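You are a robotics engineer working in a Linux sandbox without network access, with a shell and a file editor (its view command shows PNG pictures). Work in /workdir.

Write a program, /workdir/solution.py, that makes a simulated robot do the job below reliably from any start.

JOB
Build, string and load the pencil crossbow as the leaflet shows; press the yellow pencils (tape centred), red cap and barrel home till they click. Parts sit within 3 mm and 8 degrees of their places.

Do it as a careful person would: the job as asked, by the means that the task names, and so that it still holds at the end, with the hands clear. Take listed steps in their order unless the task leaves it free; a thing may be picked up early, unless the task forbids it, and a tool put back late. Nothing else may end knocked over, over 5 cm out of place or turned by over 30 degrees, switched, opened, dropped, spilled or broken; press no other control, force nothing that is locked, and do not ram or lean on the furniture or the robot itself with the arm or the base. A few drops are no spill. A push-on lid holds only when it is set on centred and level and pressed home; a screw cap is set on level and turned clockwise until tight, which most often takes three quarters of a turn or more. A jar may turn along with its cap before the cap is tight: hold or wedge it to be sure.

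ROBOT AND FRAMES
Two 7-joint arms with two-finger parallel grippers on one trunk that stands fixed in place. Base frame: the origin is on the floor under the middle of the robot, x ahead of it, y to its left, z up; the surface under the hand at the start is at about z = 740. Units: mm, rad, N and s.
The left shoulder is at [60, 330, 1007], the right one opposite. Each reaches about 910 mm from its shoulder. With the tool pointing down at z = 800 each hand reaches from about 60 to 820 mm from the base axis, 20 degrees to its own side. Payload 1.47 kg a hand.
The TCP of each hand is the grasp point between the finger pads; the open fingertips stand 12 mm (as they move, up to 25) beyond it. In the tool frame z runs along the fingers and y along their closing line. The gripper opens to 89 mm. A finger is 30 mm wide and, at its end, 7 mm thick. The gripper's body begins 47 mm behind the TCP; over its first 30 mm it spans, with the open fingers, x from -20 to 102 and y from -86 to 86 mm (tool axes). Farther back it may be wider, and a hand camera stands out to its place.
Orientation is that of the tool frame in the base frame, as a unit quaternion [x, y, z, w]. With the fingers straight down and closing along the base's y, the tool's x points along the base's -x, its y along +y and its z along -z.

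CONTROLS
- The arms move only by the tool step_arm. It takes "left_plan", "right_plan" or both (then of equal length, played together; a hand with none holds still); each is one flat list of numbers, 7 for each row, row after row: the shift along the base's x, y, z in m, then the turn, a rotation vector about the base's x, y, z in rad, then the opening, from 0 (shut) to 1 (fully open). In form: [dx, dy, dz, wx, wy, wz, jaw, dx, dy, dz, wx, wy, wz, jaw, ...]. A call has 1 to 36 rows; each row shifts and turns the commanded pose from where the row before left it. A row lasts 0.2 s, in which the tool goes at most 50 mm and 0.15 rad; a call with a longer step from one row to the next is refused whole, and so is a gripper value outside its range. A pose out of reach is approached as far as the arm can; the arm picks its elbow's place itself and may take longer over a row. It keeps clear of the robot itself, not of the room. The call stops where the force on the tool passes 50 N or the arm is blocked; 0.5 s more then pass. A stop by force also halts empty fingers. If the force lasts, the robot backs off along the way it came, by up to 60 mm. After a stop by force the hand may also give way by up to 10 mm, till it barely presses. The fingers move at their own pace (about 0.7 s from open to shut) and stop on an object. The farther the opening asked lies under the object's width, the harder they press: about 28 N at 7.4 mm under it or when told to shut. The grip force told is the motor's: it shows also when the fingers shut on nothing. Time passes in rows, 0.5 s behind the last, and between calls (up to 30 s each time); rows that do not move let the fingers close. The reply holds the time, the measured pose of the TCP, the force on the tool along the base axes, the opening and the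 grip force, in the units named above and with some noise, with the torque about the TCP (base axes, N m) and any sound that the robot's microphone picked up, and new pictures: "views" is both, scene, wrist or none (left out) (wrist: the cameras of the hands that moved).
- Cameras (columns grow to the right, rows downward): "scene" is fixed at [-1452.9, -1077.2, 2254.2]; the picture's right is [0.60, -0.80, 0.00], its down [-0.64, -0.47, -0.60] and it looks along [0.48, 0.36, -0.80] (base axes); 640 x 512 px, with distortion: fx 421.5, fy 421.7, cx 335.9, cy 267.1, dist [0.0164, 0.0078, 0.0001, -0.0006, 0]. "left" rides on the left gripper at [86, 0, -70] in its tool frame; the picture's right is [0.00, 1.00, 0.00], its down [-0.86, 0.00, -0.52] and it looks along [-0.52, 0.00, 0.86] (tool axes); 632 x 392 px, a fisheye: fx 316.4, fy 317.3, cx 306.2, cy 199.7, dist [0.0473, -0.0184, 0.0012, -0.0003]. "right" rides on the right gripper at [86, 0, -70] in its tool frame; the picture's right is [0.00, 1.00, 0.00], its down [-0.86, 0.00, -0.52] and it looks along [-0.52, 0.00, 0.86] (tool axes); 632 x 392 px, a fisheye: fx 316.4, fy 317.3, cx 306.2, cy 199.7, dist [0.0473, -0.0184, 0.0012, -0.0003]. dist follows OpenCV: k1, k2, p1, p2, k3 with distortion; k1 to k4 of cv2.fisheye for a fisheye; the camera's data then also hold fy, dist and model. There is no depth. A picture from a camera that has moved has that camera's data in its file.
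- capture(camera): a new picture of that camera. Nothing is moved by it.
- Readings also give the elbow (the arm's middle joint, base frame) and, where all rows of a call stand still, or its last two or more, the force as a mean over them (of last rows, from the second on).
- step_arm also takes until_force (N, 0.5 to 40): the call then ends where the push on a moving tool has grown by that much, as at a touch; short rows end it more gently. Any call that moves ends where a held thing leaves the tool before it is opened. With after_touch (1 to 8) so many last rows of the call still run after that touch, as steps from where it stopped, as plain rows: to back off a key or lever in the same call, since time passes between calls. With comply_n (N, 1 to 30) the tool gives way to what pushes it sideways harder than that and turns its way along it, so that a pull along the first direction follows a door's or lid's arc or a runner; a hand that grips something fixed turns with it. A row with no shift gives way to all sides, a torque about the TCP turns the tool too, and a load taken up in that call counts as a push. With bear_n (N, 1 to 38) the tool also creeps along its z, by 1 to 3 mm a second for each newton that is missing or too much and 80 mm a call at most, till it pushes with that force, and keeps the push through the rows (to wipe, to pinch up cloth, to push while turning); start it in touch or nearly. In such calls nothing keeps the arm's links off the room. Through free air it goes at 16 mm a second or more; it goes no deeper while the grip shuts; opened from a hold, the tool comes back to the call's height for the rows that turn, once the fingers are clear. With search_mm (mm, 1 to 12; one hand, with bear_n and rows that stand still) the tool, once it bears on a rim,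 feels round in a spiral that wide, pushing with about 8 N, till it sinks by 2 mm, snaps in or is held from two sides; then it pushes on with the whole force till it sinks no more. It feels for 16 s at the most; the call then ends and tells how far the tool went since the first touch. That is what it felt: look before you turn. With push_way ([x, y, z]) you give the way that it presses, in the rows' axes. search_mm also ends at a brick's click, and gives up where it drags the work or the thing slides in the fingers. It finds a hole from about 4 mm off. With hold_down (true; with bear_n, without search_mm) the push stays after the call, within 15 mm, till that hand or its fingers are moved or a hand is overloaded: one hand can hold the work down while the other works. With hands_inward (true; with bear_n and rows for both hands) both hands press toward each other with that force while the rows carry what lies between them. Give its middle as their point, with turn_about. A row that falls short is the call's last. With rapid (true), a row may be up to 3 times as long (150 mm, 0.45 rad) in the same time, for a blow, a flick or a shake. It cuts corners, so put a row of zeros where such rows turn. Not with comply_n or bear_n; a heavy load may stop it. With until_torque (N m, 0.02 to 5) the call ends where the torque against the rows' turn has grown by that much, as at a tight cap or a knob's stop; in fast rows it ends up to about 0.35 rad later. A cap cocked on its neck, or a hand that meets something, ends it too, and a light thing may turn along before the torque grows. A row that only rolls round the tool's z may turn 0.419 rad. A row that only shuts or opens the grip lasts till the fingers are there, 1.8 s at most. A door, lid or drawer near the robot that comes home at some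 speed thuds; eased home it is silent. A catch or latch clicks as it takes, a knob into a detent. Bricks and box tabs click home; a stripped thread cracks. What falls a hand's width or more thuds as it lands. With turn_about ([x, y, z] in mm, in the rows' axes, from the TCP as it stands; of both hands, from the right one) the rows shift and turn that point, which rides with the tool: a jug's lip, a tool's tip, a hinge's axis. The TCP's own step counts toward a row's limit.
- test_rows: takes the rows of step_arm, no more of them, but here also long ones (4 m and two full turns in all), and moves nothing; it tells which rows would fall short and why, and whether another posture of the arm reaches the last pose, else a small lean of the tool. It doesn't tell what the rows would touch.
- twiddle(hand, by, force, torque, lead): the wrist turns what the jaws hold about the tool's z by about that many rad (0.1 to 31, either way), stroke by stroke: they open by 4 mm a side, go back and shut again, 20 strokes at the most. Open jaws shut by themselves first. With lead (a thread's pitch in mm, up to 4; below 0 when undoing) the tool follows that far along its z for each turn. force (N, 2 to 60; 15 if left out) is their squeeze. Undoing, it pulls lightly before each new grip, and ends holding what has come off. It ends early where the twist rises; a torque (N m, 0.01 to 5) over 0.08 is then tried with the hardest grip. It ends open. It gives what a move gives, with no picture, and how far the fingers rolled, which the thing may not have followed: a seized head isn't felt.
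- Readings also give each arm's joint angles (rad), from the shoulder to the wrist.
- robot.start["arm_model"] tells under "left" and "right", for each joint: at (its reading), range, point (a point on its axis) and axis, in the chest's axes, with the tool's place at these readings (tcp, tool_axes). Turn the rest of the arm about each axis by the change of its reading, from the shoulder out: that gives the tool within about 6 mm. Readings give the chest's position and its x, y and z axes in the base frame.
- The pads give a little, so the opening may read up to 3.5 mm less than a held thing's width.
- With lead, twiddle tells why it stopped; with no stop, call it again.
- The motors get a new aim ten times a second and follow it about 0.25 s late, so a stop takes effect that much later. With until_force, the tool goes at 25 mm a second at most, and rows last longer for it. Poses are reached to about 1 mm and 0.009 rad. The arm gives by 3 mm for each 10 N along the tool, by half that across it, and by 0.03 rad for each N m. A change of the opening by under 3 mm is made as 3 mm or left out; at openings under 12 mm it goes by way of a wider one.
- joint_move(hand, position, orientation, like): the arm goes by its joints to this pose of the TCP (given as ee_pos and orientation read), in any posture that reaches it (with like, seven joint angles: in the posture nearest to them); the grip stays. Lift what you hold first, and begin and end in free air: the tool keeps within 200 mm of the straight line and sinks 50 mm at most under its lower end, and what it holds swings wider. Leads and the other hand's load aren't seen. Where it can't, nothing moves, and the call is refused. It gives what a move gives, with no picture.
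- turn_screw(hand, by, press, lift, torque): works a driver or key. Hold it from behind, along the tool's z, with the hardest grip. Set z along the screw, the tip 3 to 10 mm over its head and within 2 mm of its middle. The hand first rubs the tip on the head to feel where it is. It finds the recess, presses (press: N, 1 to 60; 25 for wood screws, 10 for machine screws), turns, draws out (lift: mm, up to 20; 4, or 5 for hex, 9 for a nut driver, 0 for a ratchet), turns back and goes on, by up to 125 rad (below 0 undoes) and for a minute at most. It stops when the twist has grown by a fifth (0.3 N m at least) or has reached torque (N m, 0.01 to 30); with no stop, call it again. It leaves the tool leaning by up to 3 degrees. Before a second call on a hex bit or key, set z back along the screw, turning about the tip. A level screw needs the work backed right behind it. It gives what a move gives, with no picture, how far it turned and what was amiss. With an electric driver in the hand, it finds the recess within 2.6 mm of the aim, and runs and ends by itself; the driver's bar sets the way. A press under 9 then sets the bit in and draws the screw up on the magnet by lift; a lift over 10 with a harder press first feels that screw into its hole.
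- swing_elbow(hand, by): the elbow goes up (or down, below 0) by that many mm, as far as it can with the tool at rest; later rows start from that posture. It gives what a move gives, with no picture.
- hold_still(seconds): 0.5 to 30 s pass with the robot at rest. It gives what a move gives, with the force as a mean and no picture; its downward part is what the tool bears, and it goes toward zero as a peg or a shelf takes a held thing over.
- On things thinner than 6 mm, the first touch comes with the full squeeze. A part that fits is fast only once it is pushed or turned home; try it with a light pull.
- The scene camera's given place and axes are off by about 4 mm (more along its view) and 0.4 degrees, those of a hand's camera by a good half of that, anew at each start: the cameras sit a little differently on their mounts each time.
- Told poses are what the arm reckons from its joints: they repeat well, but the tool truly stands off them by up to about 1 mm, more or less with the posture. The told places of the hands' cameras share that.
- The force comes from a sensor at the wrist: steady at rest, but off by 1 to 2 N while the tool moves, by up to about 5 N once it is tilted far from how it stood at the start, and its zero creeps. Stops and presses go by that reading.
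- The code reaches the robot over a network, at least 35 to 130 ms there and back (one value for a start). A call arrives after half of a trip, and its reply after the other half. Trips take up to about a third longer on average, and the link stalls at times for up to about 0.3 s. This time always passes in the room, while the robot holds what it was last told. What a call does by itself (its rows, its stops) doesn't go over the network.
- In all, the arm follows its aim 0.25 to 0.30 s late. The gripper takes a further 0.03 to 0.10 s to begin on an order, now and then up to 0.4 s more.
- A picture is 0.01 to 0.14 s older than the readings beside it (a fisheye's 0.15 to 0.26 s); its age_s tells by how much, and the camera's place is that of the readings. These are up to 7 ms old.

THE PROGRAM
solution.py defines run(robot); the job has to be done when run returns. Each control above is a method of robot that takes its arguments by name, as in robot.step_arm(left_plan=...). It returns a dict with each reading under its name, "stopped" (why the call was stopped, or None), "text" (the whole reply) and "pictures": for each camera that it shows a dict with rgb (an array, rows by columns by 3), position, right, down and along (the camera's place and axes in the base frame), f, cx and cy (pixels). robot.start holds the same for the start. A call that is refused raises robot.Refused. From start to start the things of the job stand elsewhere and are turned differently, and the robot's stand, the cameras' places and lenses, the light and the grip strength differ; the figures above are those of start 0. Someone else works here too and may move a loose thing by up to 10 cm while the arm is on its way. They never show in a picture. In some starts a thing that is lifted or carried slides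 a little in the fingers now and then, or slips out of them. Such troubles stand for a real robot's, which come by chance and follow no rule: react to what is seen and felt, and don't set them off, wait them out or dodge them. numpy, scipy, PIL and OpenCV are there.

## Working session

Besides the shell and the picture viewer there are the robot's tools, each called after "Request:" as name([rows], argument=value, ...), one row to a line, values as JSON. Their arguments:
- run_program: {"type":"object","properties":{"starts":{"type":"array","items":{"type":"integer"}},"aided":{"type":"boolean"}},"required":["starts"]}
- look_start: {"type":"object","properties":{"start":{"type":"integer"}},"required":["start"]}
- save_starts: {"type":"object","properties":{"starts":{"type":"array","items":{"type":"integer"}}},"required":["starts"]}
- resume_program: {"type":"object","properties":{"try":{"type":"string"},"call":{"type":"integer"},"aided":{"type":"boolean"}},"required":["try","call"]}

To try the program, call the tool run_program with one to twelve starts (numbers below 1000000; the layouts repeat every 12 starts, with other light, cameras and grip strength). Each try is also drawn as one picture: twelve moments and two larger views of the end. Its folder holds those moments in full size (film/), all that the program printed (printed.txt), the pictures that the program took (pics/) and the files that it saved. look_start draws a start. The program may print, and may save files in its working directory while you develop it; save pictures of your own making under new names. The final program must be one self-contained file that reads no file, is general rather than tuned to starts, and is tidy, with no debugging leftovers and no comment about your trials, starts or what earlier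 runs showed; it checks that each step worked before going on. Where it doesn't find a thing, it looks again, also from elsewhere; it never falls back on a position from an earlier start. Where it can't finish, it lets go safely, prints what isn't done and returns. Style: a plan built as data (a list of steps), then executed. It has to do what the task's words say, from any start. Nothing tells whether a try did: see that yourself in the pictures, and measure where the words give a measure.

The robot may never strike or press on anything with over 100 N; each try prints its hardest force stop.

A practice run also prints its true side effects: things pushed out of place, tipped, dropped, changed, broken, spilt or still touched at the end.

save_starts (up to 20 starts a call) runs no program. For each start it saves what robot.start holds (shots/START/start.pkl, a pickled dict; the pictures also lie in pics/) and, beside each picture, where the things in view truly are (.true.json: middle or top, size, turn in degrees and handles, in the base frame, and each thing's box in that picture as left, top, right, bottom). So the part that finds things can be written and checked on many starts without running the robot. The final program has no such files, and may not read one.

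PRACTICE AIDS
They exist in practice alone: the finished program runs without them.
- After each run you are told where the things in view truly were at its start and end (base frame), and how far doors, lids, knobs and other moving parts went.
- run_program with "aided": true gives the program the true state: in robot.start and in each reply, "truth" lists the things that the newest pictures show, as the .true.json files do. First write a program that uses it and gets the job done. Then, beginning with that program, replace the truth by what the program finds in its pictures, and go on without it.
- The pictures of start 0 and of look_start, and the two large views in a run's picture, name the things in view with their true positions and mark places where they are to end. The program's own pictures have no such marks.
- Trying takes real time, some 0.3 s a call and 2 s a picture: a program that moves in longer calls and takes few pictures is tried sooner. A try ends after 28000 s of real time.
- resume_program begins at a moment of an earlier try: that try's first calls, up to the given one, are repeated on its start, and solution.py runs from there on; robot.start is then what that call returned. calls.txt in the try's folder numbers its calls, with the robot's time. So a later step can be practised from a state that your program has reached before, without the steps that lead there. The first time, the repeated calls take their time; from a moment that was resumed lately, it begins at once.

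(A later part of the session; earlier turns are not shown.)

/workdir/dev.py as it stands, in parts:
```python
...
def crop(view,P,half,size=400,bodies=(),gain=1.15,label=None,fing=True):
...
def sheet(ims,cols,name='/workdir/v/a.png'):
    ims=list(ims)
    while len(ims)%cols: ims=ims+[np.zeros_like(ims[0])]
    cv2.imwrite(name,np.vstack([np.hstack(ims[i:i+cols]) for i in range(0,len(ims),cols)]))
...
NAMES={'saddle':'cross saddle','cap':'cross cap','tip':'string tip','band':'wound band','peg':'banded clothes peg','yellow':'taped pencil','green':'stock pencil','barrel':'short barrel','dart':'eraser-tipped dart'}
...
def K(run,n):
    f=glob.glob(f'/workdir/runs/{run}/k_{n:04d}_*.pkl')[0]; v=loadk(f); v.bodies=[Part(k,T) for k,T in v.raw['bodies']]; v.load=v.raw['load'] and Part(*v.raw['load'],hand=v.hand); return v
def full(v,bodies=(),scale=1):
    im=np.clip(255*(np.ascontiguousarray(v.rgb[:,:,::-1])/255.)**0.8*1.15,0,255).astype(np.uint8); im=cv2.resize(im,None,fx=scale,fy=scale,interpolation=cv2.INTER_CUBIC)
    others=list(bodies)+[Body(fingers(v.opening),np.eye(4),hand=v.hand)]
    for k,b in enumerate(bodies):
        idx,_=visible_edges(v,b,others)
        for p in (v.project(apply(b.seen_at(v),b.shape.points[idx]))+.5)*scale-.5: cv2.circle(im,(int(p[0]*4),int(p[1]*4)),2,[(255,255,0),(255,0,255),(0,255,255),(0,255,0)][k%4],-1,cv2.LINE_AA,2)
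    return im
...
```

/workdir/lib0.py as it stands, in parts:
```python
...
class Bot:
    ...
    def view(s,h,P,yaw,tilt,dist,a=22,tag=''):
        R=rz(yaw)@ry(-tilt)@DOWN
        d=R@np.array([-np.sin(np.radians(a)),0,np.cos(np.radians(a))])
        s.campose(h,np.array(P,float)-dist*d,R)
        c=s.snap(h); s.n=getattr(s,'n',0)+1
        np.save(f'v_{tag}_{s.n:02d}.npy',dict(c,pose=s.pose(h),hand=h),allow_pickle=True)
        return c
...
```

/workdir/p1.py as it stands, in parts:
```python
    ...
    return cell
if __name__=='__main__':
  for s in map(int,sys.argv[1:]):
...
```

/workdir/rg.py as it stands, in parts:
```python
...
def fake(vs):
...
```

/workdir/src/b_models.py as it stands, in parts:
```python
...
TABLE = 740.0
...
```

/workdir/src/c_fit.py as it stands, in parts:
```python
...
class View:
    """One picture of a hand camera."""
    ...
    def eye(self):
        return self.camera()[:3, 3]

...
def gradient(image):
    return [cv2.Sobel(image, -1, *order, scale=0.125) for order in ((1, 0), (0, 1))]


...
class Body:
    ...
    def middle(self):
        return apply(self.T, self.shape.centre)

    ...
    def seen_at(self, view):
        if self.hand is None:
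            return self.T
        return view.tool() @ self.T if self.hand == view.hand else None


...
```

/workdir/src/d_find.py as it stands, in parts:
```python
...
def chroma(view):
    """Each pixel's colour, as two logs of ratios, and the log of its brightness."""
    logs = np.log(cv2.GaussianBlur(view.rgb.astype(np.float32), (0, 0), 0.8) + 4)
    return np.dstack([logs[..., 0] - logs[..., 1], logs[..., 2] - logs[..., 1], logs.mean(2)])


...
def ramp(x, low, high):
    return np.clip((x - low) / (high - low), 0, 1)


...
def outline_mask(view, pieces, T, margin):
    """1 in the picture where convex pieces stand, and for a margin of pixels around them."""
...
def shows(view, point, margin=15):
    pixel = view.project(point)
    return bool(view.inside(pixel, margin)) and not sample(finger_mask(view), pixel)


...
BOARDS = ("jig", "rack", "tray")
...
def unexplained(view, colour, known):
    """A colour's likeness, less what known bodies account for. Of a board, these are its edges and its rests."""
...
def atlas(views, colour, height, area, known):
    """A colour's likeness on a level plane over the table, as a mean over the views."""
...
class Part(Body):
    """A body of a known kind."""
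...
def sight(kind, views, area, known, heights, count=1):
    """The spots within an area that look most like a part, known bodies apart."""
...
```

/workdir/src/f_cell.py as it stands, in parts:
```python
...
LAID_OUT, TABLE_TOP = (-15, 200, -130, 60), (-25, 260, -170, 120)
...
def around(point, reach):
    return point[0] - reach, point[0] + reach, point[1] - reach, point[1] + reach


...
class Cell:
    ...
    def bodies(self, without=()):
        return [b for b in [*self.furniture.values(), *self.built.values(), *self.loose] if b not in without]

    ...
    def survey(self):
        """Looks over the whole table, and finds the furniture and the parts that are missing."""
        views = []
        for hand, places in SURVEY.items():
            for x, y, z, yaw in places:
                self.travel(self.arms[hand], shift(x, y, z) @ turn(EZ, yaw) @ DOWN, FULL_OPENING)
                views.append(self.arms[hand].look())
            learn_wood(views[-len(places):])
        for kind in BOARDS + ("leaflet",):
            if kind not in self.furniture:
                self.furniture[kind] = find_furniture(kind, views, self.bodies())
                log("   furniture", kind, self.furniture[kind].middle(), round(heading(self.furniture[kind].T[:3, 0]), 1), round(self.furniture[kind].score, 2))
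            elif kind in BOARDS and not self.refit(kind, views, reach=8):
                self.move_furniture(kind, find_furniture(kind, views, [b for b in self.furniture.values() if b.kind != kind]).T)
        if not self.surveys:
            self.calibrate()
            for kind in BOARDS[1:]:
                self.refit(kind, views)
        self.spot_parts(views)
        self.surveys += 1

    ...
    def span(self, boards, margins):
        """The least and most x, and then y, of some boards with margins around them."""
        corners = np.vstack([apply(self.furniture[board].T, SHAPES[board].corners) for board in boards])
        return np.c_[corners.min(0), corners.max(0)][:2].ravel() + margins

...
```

View /workdir/v/a.png

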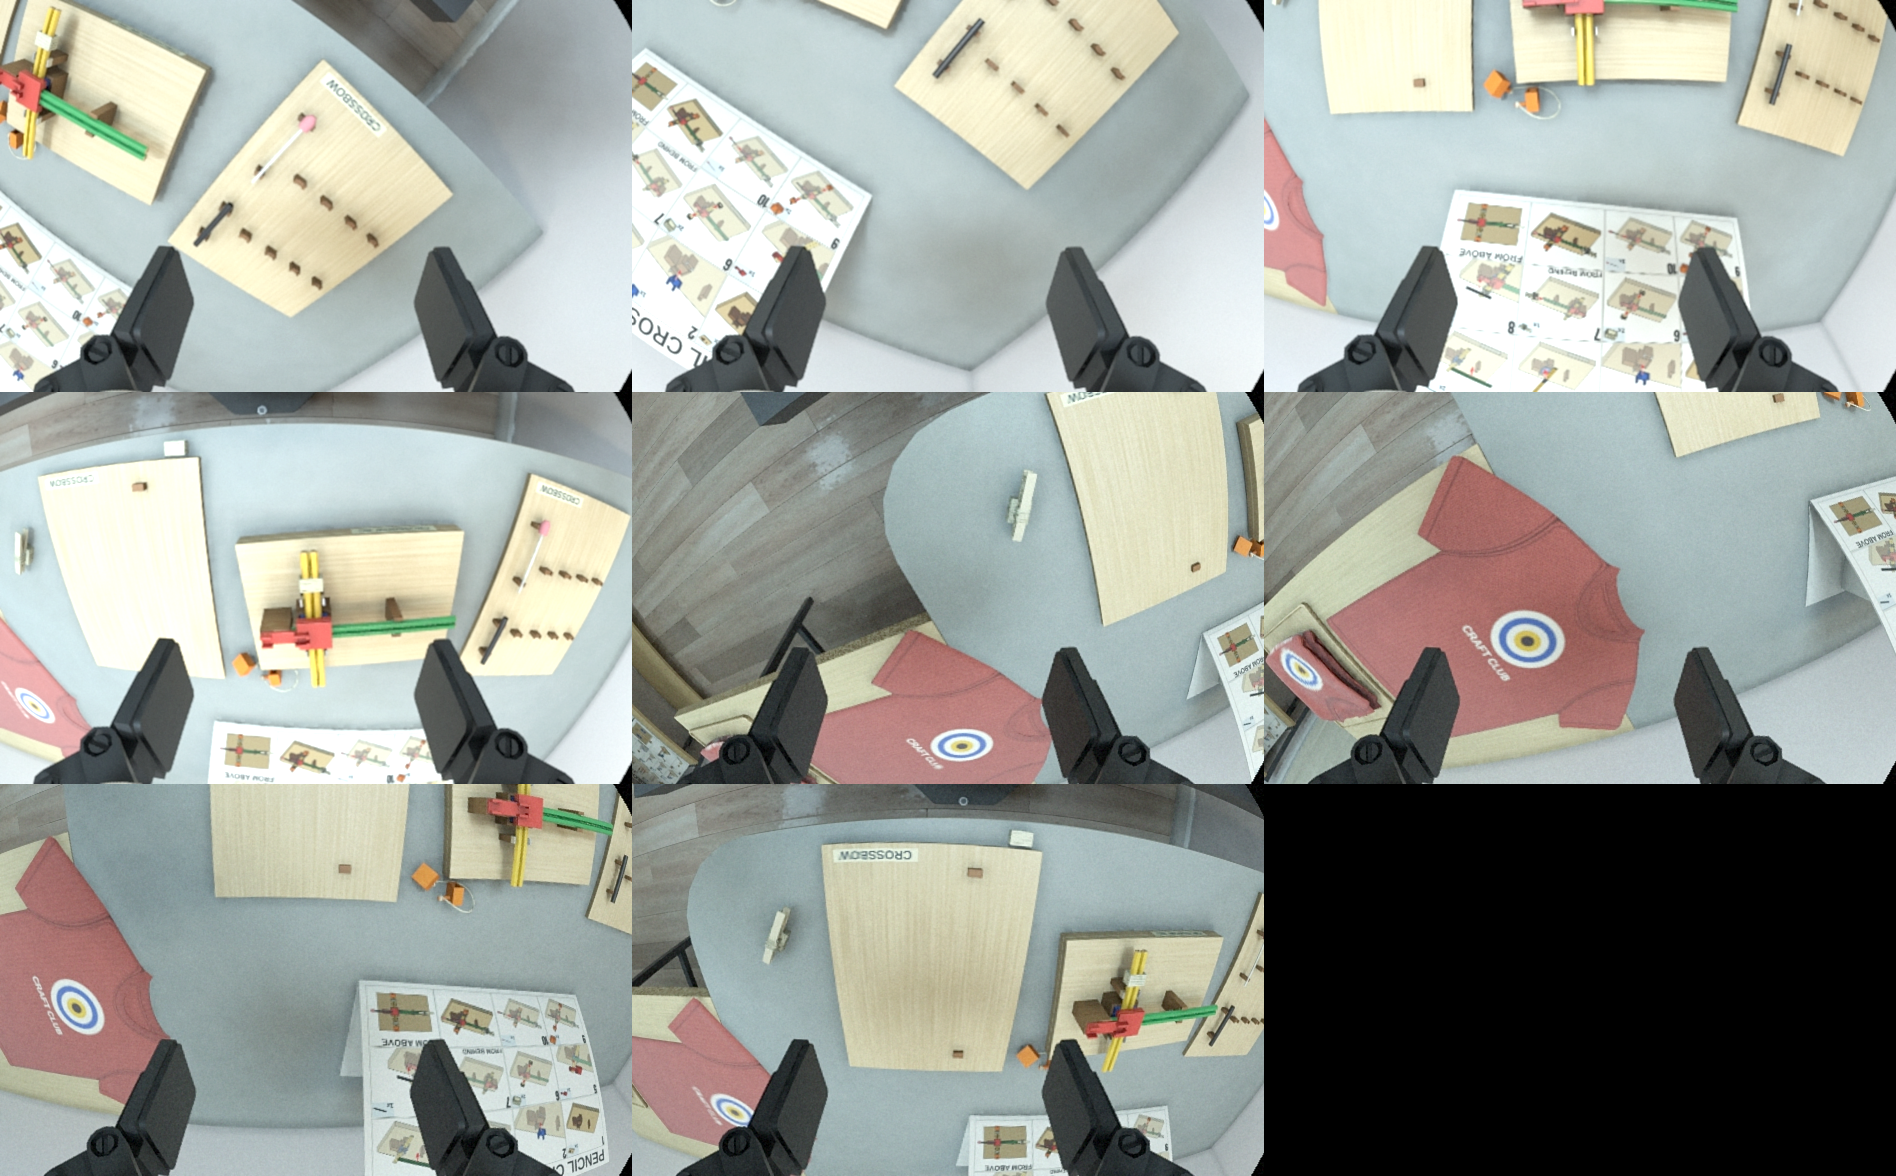

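```bash
cd /workdir; export OMP_NUM_THREADS=1; cat rg.py | head -50; for d in runs/0*; do n=$(ls $d 2>/dev/null | grep -c survey); [ $n -ge 8 ] && echo -n "$(basename $d):$n "; done
```

```text
"""offline regression helpers: groups of saved views with truth"""
from dev import *
import re,types
RUNS=sorted(os.path.basename(d) for d in glob.glob('/workdir/runs/0[2-9][4-9]_start*')+glob.glob('/workdir/runs/0[3-9][0-3]_start*'))
def groups(run,tag):
    """lists of picture numbers that were judged together"""
    ns=[int(f.split('/k_')[1][:4]) for f in sorted(glob.glob(f'/workdir/runs/{run}/k_*_{tag}.pkl'))]
    ends={int(l.split()[0]) for l in open(f'/workdir/runs/{run}/log.txt') if re.match(r'\s*\d+\s+(refit|sight|fit|studied|verify|last look|in hand|FAILURE)',l)}
    out,cur=[],[]
    for n in ns:
        if cur and n-cur[-1]>14: cur=[]
        cur.append(n)
        if n in ends: out.append(cur); cur=[]
    return out
def views(run,ns):
    vs=[K(run,n) for n in ns]
    for v in vs: v.mount=vs[0].mount
    return vs
def fake(vs):
    c=Cell.__new__(Cell); bs=vs[0].bodies
    c.furniture={b.kind:b for b in bs if b.kind in BOARDS+('leaflet',)}; c.built={}; c.loose=[]
    for b in bs:
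        if b.kind in c.furniture: continue
        name=[n for n,(k,S) in SEATS.items() if k==b.kind and n not in c.built and np.linalg.norm((c.jig()@S-b.T)[:3,3])<2.3 and abs((c.jig()@S-b.T)[2,3])<1e-6]
        if name: c.built[name[0]]=b
        else: c.loose.append(b)
    c.arms={}; c.decoys=[]; c.spoilt=[]; c.misses=0; c.surveys=1; c.kinds=[k for k,_ in SEATS.values()]
    return c
def aimed(vs,parts):
    def off(b):
        w=(ROD_VIEWS if b.kind in RODS else CLOSE_UP); out=0
        for v in vs:
            d=apply(inverse(v.tool()),b.middle())-v.mount.place()[:3,3]
            out+=min(angle(d,[-np.sin(np.radians(p)),np.tan(np.radians(s)),np.cos(np.radians(p))]) for _,_,p,s,_ in w)
        return out
    return min(parts,key=off)
def err(part,v):
    ts=TR(v,part.kind)
    if not ts: return None
    t=min(ts,key=lambda t:np.linalg.norm(np.array(t['centre'])-part.middle()))
    return part.middle()-t['centre'],t
008_start0:8 008_start1:8 008_start10:8 008_start11:8 008_start2:8 008_start3:8 008_start4:8 008_start5:8 008_start6:8 008_start7:8 008_start8:8 008_start9:8 019_start0:8 020_start0:32 020_start3:136 020_start6:104 021_start0:16 022_start0:16 023_start12:8 023_start13:8 023_start14:8 023_start15:8 023_start16:8 023_start17:8 023_start18:32 023_start19:8 023_start20:8 023_start21:8 023_start22:8 023_start23:8 024_start108:96 024_start109:16 024_start110:48 024_start111:48 024_start112:64 024_start113:16 024_start115:232 024_start116:16 024_start117:24 024_start118:32 025_start120:24 025_start121:16 025_start122:24 025_start123:8 025_start124:16 025_start125:8 025_start126:8 025_start127:104 025_start128:24 025_start129:8 025_start130:8 025_start131:16 
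```

```bash
cd /workdir; export OMP_NUM_THREADS=1; cat > r3.py <<'E'
from rg import *
import dev
def surveys(run,most=2):
    fs=sorted(glob.glob(f'/workdir/runs/{run}/k_*.pkl')); tag=lambda f:f[:-4].split('_')[-1]; num=lambda f:int(f.split('/k_')[1][:4])
    ns=[num(f) for f in fs if tag(f)=='survey']; gs=[ns[i:i+8] for i in range(0,len(ns)-7,8)]
    out=[]
    for g in gs[:1]+gs[1:][-1:]*(most>1):
        if g[-1]-g[0]>60: continue
        vs=[K(run,n) for n in g]; later=[num(f) for f in fs if num(f)>g[-1] and tag(f) not in('survey','calibrate')]
        if not later: continue
        ref=K(run,later[0]); mounts={}
        for n in later:
            if len(mounts)==2: break
            v=K(run,n); mounts.setdefault(v.hand,v.mount)
        if len(mounts)<2: continue
        truth=list({(t['name'],tuple(t['centre'])):t for v in vs for t in v.raw['truth']}.values())
        for v in vs: v.mount=mounts[v.hand]; v.bodies=ref.bodies
        out.append((g[0],vs,truth))
    return out
def cases(kinds,runs,most=2):
    for run in runs:
        for n,vs,truth in surveys(run,most):
            for kind in kinds:
                c=fake(vs)
                c.loose=[b for b in c.loose if b.kind!=kind and any(NAMES[b.kind] in t['name'] and np.linalg.norm(b.middle()-t['centre'])<15 for t in truth)]
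                ts=[np.array(t['centre']) for t in truth if NAMES[kind] in t['name']]
                ts=[p for p in ts if all(np.linalg.norm(b.middle()-p)>6 for b in c.built.values() if b.kind==kind)]
                if ts: yield run,n,kind,c,vs,ts
ALL=sorted(os.path.basename(d) for d in glob.glob('/workdir/runs/02[4-9]_start*'))
if __name__=='__main__':
    for run,n,kind,c,vs,ts in cases(sys.argv[1].split(','),[r for r in ALL if len(sys.argv)<3 or r.split('start')[1] in sys.argv[2:]]):
        got=[]; dev.log=lambda *a:got.append(a[2])
        t0=time.process_time()
        spots=dev.sight(kind,vs,c.span(BOARDS,TABLE_TOP),c.bodies(),(25,17,5,33,45,57,69),12)
        d=np.array([[np.linalg.norm(s[:3,3]-p) for s in spots] for p in ts])
        false=[g for g,x in zip(got,d.min(0)) if x>30]
        print(run,n,kind,[(int(r.argmin()),got[r.argmin()],round(r.min())) if r.min()<30 else ('MISS',p) for r,p in zip(d,ts)],'false',false[:3],round(time.process_time()-t0,1),flush=True)
E
python r3.py band > v/b0.txt & python r3.py peg > v/p0.txt; wait; paste -d'\n' v/b0.txt v/p0.txt | cut -c1-150
```

```text
024_start108 6 band [(1, 0.7, 4), (0, 0.7, 11)] false [0.6, 0.56, 0.55] 1.3
024_start108 6 peg [(0, 0.69, 19)] false [0.67, 0.6, 0.58] 1.5
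024_start109 7 band [(1, 0.73, 3), (0, 0.74, 10)] false [0.53, 0.41, 0.4] 1.3
024_start109 7 peg [(0, 0.82, 6)] false [0.63, 0.57, 0.51] 1.5
024_start110 7 band [(0, 0.71, 5), (1, 0.7, 11)] false [0.36, 0.34, 0.34] 1.3
024_start110 7 peg [(0, 0.78, 6)] false [0.48, 0.41, 0.4] 1.5
024_start111 6 band [(0, 0.74, 3), (1, 0.59, 11)] false [0.33, 0.3, 0.26] 1.2
024_start111 6 peg [(11, 0.31, 19)] false [0.38, 0.37, 0.37] 1.4
024_start112 7 band [(1, 0.66, 5), (0, 0.77, 11)] false [0.49, 0.4, 0.4] 1.3
024_start112 7 peg [(0, 0.69, 21)] false [0.52, 0.5, 0.49] 1.5
024_start113 7 band [(0, 0.69, 11), (1, 0.66, 11)] false [0.47, 0.46, 0.43] 1.3
024_start113 7 peg [(0, 0.77, 6)] false [0.64, 0.57, 0.53] 1.6
024_start115 7 band [('MISS', array([266.,   1., 746.])), (0, 0.77, 11)] false [0.5, 0.44, 0.44] 1.3
024_start115 7 peg [(0, 0.77, 13)] false [0.62, 0.61, 0.59] 1.5
024_start116 7 band [(0, 0.76, 4), (2, 0.66, 12)] false [0.67, 0.57, 0.49] 1.3
024_start116 7 peg [(0, 0.74, 7)] false [0.55, 0.54, 0.53] 1.5
024_start117 6 band [(2, 0.71, 3), (1, 0.72, 11)] false [0.73, 0.67, 0.62] 1.3
024_start117 6 peg [(2, 0.7, 10)] false [0.81, 0.78, 0.69] 1.5
024_start118 6 band [(1, 0.68, 4), (0, 0.77, 10)] false [0.56, 0.53, 0.52] 1.4
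024_start118 6 peg [(0, 0.84, 9)] false [0.7, 0.7, 0.62] 1.5
025_start120 6 band [(1, 0.69, 5), (0, 0.71, 11)] false [0.57, 0.55, 0.52] 1.3
025_start120 6 peg [(0, 0.69, 20)] false [0.56, 0.53, 0.52] 1.5
025_start121 7 band [(0, 0.71, 3), (1, 0.68, 3)] false [0.59, 0.52, 0.42] 1.3
025_start121 7 peg [(0, 0.79, 6)] false [0.45, 0.44, 0.44] 1.6
025_start121 630 band [('MISS', array([460.,  40., 796.])), ('MISS', array([569.,  38., 796.]))] false [0.44, 0.38, 0.35] 1.3
025_start121 630 peg [(0, 0.79, 6)] false [0.52, 0.5, 0.48] 1.6
025_start122 7 band [(1, 0.67, 3), (0, 0.73, 11)] false [0.41, 0.36, 0.35] 1.3
025_start122 7 peg [(0, 0.81, 9)] false [0.47, 0.47, 0.45] 1.5
025_start123 6 band [(0, 0.74, 3), (1, 0.59, 12)] false [0.32, 0.3, 0.28] 1.3
025_start123 6 peg [('MISS', array([ 350., -219.,  763.]))] false [0.41, 0.38, 0.36] 1.5
025_start124 7 band [(1, 0.65, 5), (0, 0.76, 11)] false [0.43, 0.41, 0.36] 1.3
025_start124 7 peg [(0, 0.7, 21)] false [0.62, 0.53, 0.53] 1.5
025_start124 512 band [('MISS', array([389.,  93., 796.])), (0, 0.64, 11)] false [0.45, 0.4, 0.38] 1.3
025_start124 512 peg [(0, 0.72, 23)] false [0.61, 0.55, 0.54] 1.5
025_start125 6 band [(1, 0.66, 10), (0, 0.68, 10)] false [0.5, 0.48, 0.43] 1.3
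025_start125 6 peg [(0, 0.76, 9)] false [0.69, 0.59, 0.57] 1.6
025_start126 6 band [(1, 0.62, 4), (0, 0.78, 11)] false [0.37, 0.33, 0.33] 1.3
025_start126 6 peg [(0, 0.75, 20)] false [0.5, 0.44, 0.4] 1.6
025_start127 6 band [('MISS', array([266.,   1., 746.])), (0, 0.76, 10)] false [0.52, 0.51, 0.49] 1.3
025_start127 6 peg [(0, 0.77, 12)] false [0.7, 0.68, 0.67] 1.6
025_start128 7 band [(0, 0.75, 4), (1, 0.7, 12)] false [0.61, 0.48, 0.47] 1.4
025_start128 7 peg [(0, 0.74, 7)] false [0.51, 0.51, 0.5] 1.6
025_start128 1233 band [('MISS', array([335.,  -2., 796.])), ('MISS', array([442., -15., 796.]))] false [0.59, 0.48, 0.45] 1.4
025_start128 1233 peg [('MISS', array([407., 139., 811.]))] false [0.51, 0.51, 0.48] 1.6
025_start129 6 band [(0, 0.74, 4), (1, 0.72, 10)] false [0.52, 0.42, 0.39] 1.4
025_start129 6 peg [(0, 0.71, 10)] false [0.52, 0.49, 0.48] 1.6
025_start130 7 band [(1, 0.69, 4), (0, 0.78, 10)] false [0.56, 0.54, 0.53] 1.4
025_start130 7 peg [(0, 0.82, 9)] false [0.74, 0.73, 0.68] 1.6
025_start131 7 band [(0, 0.63, 6), (1, 0.6, 4)] false [0.59, 0.59, 0.45] 1.4
025_start131 7 peg [(1, 0.5, 19)] false [0.57, 0.49, 0.47] 1.6
025_start131 559 band [('MISS', array([356.,  27., 796.])), ('MISS', array([468.,  22., 796.]))] false [0.62, 0.58, 0.57] 1.4
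025_start131 559 peg [(1, 0.52, 19)] false [0.56, 0.48, 0.48] 1.6
```

```bash
cd /workdir; export OMP_NUM_THREADS=1; cat > t.py <<'E'
from r3 import *
ims=[]
for kind,run in (('band','025_start127'),('peg','025_start123'),('peg','025_start131')):
  for run,n,kind,c,vs,ts in cases([kind],[run],1):
    known=c.bodies(); known+=[Part('label',b.T) for b in known if b.kind in('rack','tray')]
    p=ts[0]
    near=sorted((v for v in vs if shows(v,p)),key=lambda v:np.linalg.norm(v.eye()-p))[:2]
    for v in near:
        ims.append(crop(v,p,60,300))
        w=View.__new__(View); w.__dict__.update(v.__dict__); w.rgb=np.uint8(255*np.dstack([unexplained(v,'rough',known)]*3)); ims.append(crop(w,p,60,300,gain=1))
    a=atlas(vs,'rough',p[2]-TABLE,around(p,60),known); ims.append(cv2.resize(np.uint8(255*np.dstack([a]*3)),(300,300)))
sheet(ims,5)
E
python t.py
```

```text
(no output)
```

View /workdir/v/a.png

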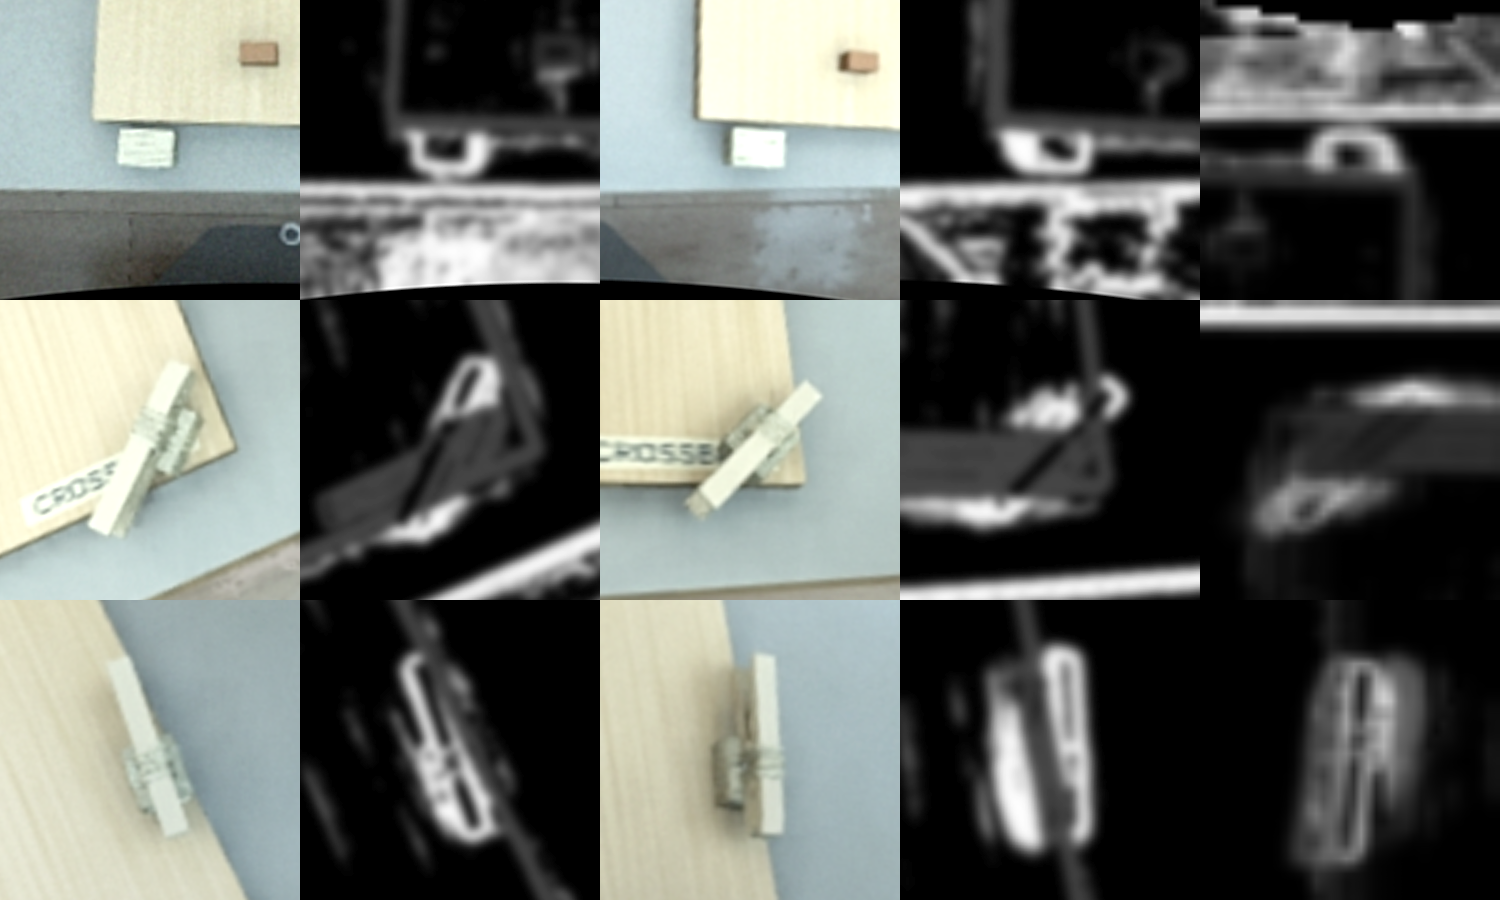

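```bash
cd /workdir; export OMP_NUM_THREADS=1; cat > t.py <<'E'
from r3 import *
@functools.lru_cache(8)
def corner(view,s=3.0):
    gx,gy=gradient(chroma(view)*np.float32([1.5,1.5,1]))
    size=np.sqrt((gx*gx+gy*gy).sum(2))+1e-6
    w=ramp(size,0.018,0.04)
    d=np.dstack([w,w*(gx*gx-gy*gy).sum(2)/size**2,w*2*(gx*gy).sum(2)/size**2]).astype(np.float32)
    d=cv2.GaussianBlur(d,(0,0),s)
    return np.clip(3*(d[...,0]-np.hypot(d[...,1],d[...,2])),0,1)
ims=[]
for kind,run in (('band','025_start127'),('peg','025_start123'),('peg','025_start131')):
  for run,n,kind,c,vs,ts in cases([kind],[run],1):
    p=ts[0]
    near=sorted((v for v in vs if shows(v,p)),key=lambda v:np.linalg.norm(v.eye()-p))[:1]
    for v in near:
        ims.append(full(v)); ims.append(np.uint8(255*np.dstack([corner(v,4.0)]*3)))
sheet(ims,2)
E
python t.py
```

```text
(no output)
```

View /workdir/v/a.png

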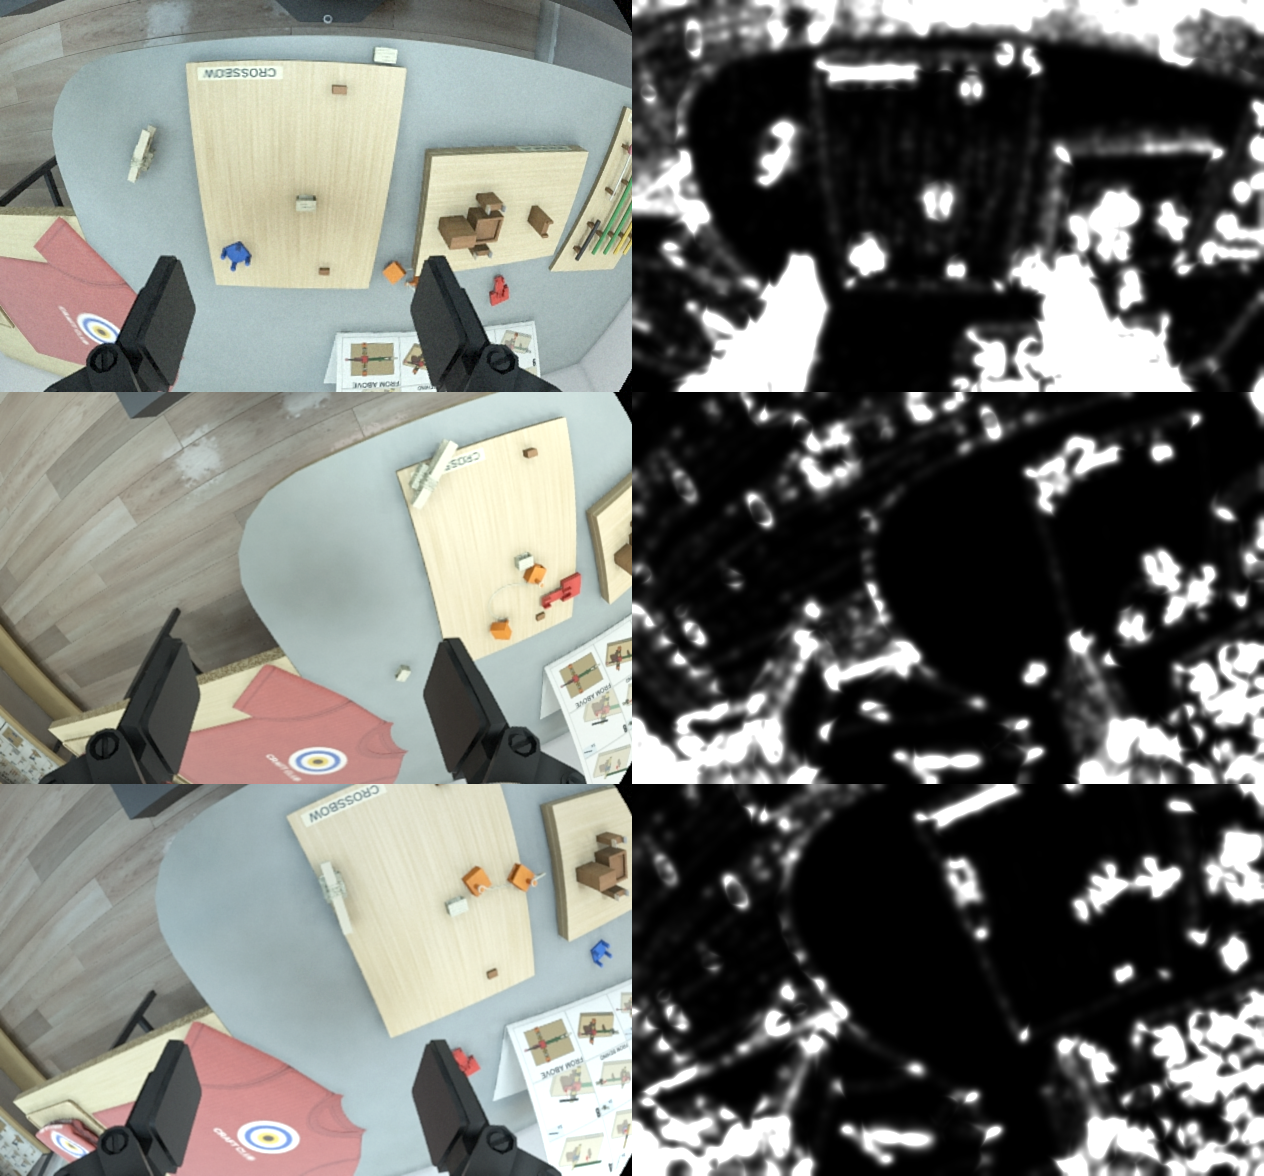

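```bash
cd /workdir; export OMP_NUM_THREADS=1; cat > t.py <<'E'
from r3 import *
import dev
_cm=dev.colour_map; _un=dev.unexplained
@functools.lru_cache(8)
def corner(view,s=4.0):
    gx,gy=gradient(chroma(view)*np.float32([1.5,1.5,1]))
    size=np.sqrt((gx*gx+gy*gy).sum(2))+1e-6
    w=_cm(view,'rough')
    light=chroma(view)[...,2]
    w=w*ramp(cv2.GaussianBlur(light,(0,0),3)-np.percentile(light,90),-0.8,-0.55)
    d=np.dstack([w,w*(gx*gx-gy*gy).sum(2)/size**2,w*2*(gx*gy).sum(2)/size**2]).astype(np.float32)
    d=cv2.GaussianBlur(d,(0,0),s)
    return np.clip(3*(d[...,0]-np.hypot(d[...,1],d[...,2])),0,1)
def un(view,colour,known):
    if colour!='knobbly': return _un(view,colour,known)
    mask=np.zeros(view.rgb.shape[:2],np.uint8)
    for body in known:
        board=body.kind in BOARDS
        mask|=outline_mask(view,body.shape.pieces[board:],body.seen_at(view),4)
    return corner(view)*(1-np.float32(.8)*mask)
dev.unexplained=un
_pp=dev.part_pattern
def mk(a,b,c,d):
    def pp(kind,z):
        pr,yaws=_pp(kind,z)
        return [('rough',z,pr[0][2],a),('rough',z,pr[1][2],b*pr[1][3]),('knobbly',z,pr[0][2],c),('knobbly',z,pr[1][2],-d)],yaws
    return pp
kind=sys.argv[1]
V=[(1,1,0,0),(0,0,1,.5),(0,0,1,1),(.5,.5,.5,.25),(.5,.25,.5,.5),(.3,.15,.7,.3)]
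for run,n,kind,c,vs,ts in cases([kind],[r for r in ALL if '025' in r or '111' in r or '115' in r],1):
    out=[]
    for var in V:
        dev.part_pattern=mk(*var); got=[]; dev.log=lambda *a:got.append(a[2])
        spots=dev.sight(kind,vs,c.span(BOARDS,TABLE_TOP),c.bodies(),(17,5,33),12)
        d=np.array([[np.linalg.norm(s[:3,3]-p) for s in spots] for p in ts])
        false=[g for g,x in zip(got,d.min(0)) if x>30]+[0]
        r=max(d,key=lambda r:r.argmin() if r.min()<30 else 99)
        out.append((f'{r.argmin():2d} {got[r.argmin()]:.2f}' if r.min()<30 else 'MISS   ')+f'/{false[0]:.2f}')
    print(run[-3:],kind,' | '.join(out),flush=True)
E
python t.py band > v/b0.txt & python t.py peg > v/p0.txt; wait; cat v/b0.txt v/p0.txt
```

```text
111 band  1 0.59/0.33 |  1 0.69/0.53 |  1 0.66/0.51 |  1 0.64/0.34 |  1 0.63/0.35 |  1 0.66/0.42
115 band  9 0.33/0.43 |  1 0.66/0.58 |  2 0.57/0.57 |  1 0.47/0.41 |  1 0.47/0.41 |  1 0.56/0.48
120 band  1 0.69/0.57 |  1 0.80/0.65 |  1 0.77/0.65 |  1 0.74/0.55 |  1 0.73/0.57 |  1 0.77/0.60
121 band  1 0.68/0.59 |  3 0.81/0.83 |  1 0.75/0.71 |  1 0.74/0.69 |  1 0.73/0.69 |  3 0.77/0.79
122 band  1 0.67/0.36 |  1 0.70/0.54 |  1 0.69/0.52 |  1 0.68/0.36 |  1 0.68/0.37 |  1 0.69/0.44
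123 band  1 0.59/0.32 |  1 0.70/0.58 |  1 0.67/0.55 |  1 0.63/0.35 |  1 0.63/0.35 |  1 0.66/0.45
124 band  1 0.65/0.43 |  1 0.76/0.75 |  1 0.74/0.66 |  1 0.68/0.59 |  1 0.68/0.60 |  1 0.72/0.70
125 band  1 0.66/0.50 |  1 0.71/0.66 |  1 0.68/0.62 |  1 0.67/0.44 |  1 0.66/0.48 |  1 0.69/0.50
126 band  1 0.62/0.33 |  1 0.72/0.58 |  1 0.71/0.53 |  1 0.66/0.41 |  1 0.65/0.41 |  1 0.68/0.51
127 band  9 0.33/0.43 |  1 0.66/0.57 |  1 0.56/0.53 |  1 0.46/0.44 |  1 0.47/0.43 |  1 0.56/0.51
128 band  1 0.70/0.47 |  1 0.84/0.59 |  1 0.81/0.58 |  1 0.76/0.45 |  1 0.74/0.47 |  1 0.79/0.52
129 band  1 0.72/0.28 |  2 0.79/0.83 |  2 0.76/0.80 |  1 0.76/0.49 |  1 0.75/0.50 |  1 0.78/0.64
130 band  1 0.69/0.35 |  1 0.81/0.59 |  1 0.78/0.55 |  1 0.74/0.47 |  1 0.73/0.46 |  1 0.77/0.55
131 band  1 0.60/0.55 |  1 0.67/0.57 |  1 0.66/0.56 |  1 0.65/0.43 |  1 0.64/0.44 |  1 0.66/0.47
111 peg  4 0.31/0.38 |  4 0.35/0.44 |  5 0.30/0.48 |  9 0.25/0.37 |  8 0.25/0.37 |  2 0.40/0.40
115 peg  0 0.77/0.51 |  0 0.69/0.50 |  0 0.68/0.46 |  0 0.73/0.51 |  0 0.72/0.47 |  0 0.72/0.48
120 peg  0 0.69/0.56 |  0 0.75/0.61 |  0 0.73/0.57 |  0 0.72/0.54 |  0 0.71/0.53 |  0 0.74/0.58
121 peg  0 0.79/0.44 |  0 0.88/0.56 |  0 0.86/0.49 |  0 0.83/0.50 |  0 0.83/0.48 |  0 0.86/0.54
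122 peg  0 0.81/0.46 |  0 0.83/0.52 |  0 0.80/0.43 |  0 0.79/0.48 |  0 0.78/0.44 |  0 0.80/0.51
123 peg  4 0.31/0.36 |  3 0.39/0.44 |  0 0.49/0.45 |  0 0.42/0.39 |  0 0.41/0.37 |  0 0.47/0.43
124 peg  0 0.70/0.53 |  0 0.69/0.59 |  0 0.62/0.45 |  0 0.70/0.52 |  0 0.68/0.51 |  0 0.71/0.56
125 peg  0 0.76/0.69 |  0 0.83/0.53 |  0 0.78/0.42 |  0 0.79/0.47 |  0 0.77/0.47 |  0 0.81/0.55
126 peg  0 0.75/0.50 |  0 0.76/0.62 |  0 0.72/0.56 |  0 0.75/0.55 |  0 0.74/0.53 |  0 0.76/0.59
127 peg  0 0.77/0.54 |  0 0.76/0.53 |  0 0.73/0.47 |  0 0.76/0.50 |  0 0.75/0.49 |  0 0.76/0.57
128 peg  0 0.74/0.51 |  0 0.69/0.43 |  0 0.65/0.39 |  0 0.70/0.42 |  0 0.69/0.41 |  0 0.70/0.44
129 peg  0 0.71/0.42 |  0 0.62/0.48 |  0 0.60/0.44 |  0 0.65/0.42 |  0 0.65/0.37 |  0 0.64/0.46
130 peg  0 0.82/0.56 |  0 0.79/0.55 |  0 0.77/0.51 |  0 0.79/0.56 |  0 0.78/0.54 |  0 0.79/0.58
131 peg  1 0.50/0.56 |  0 0.62/0.48 |  0 0.59/0.42 |  0 0.51/0.36 |  0 0.51/0.35 |  0 0.56/0.42
```

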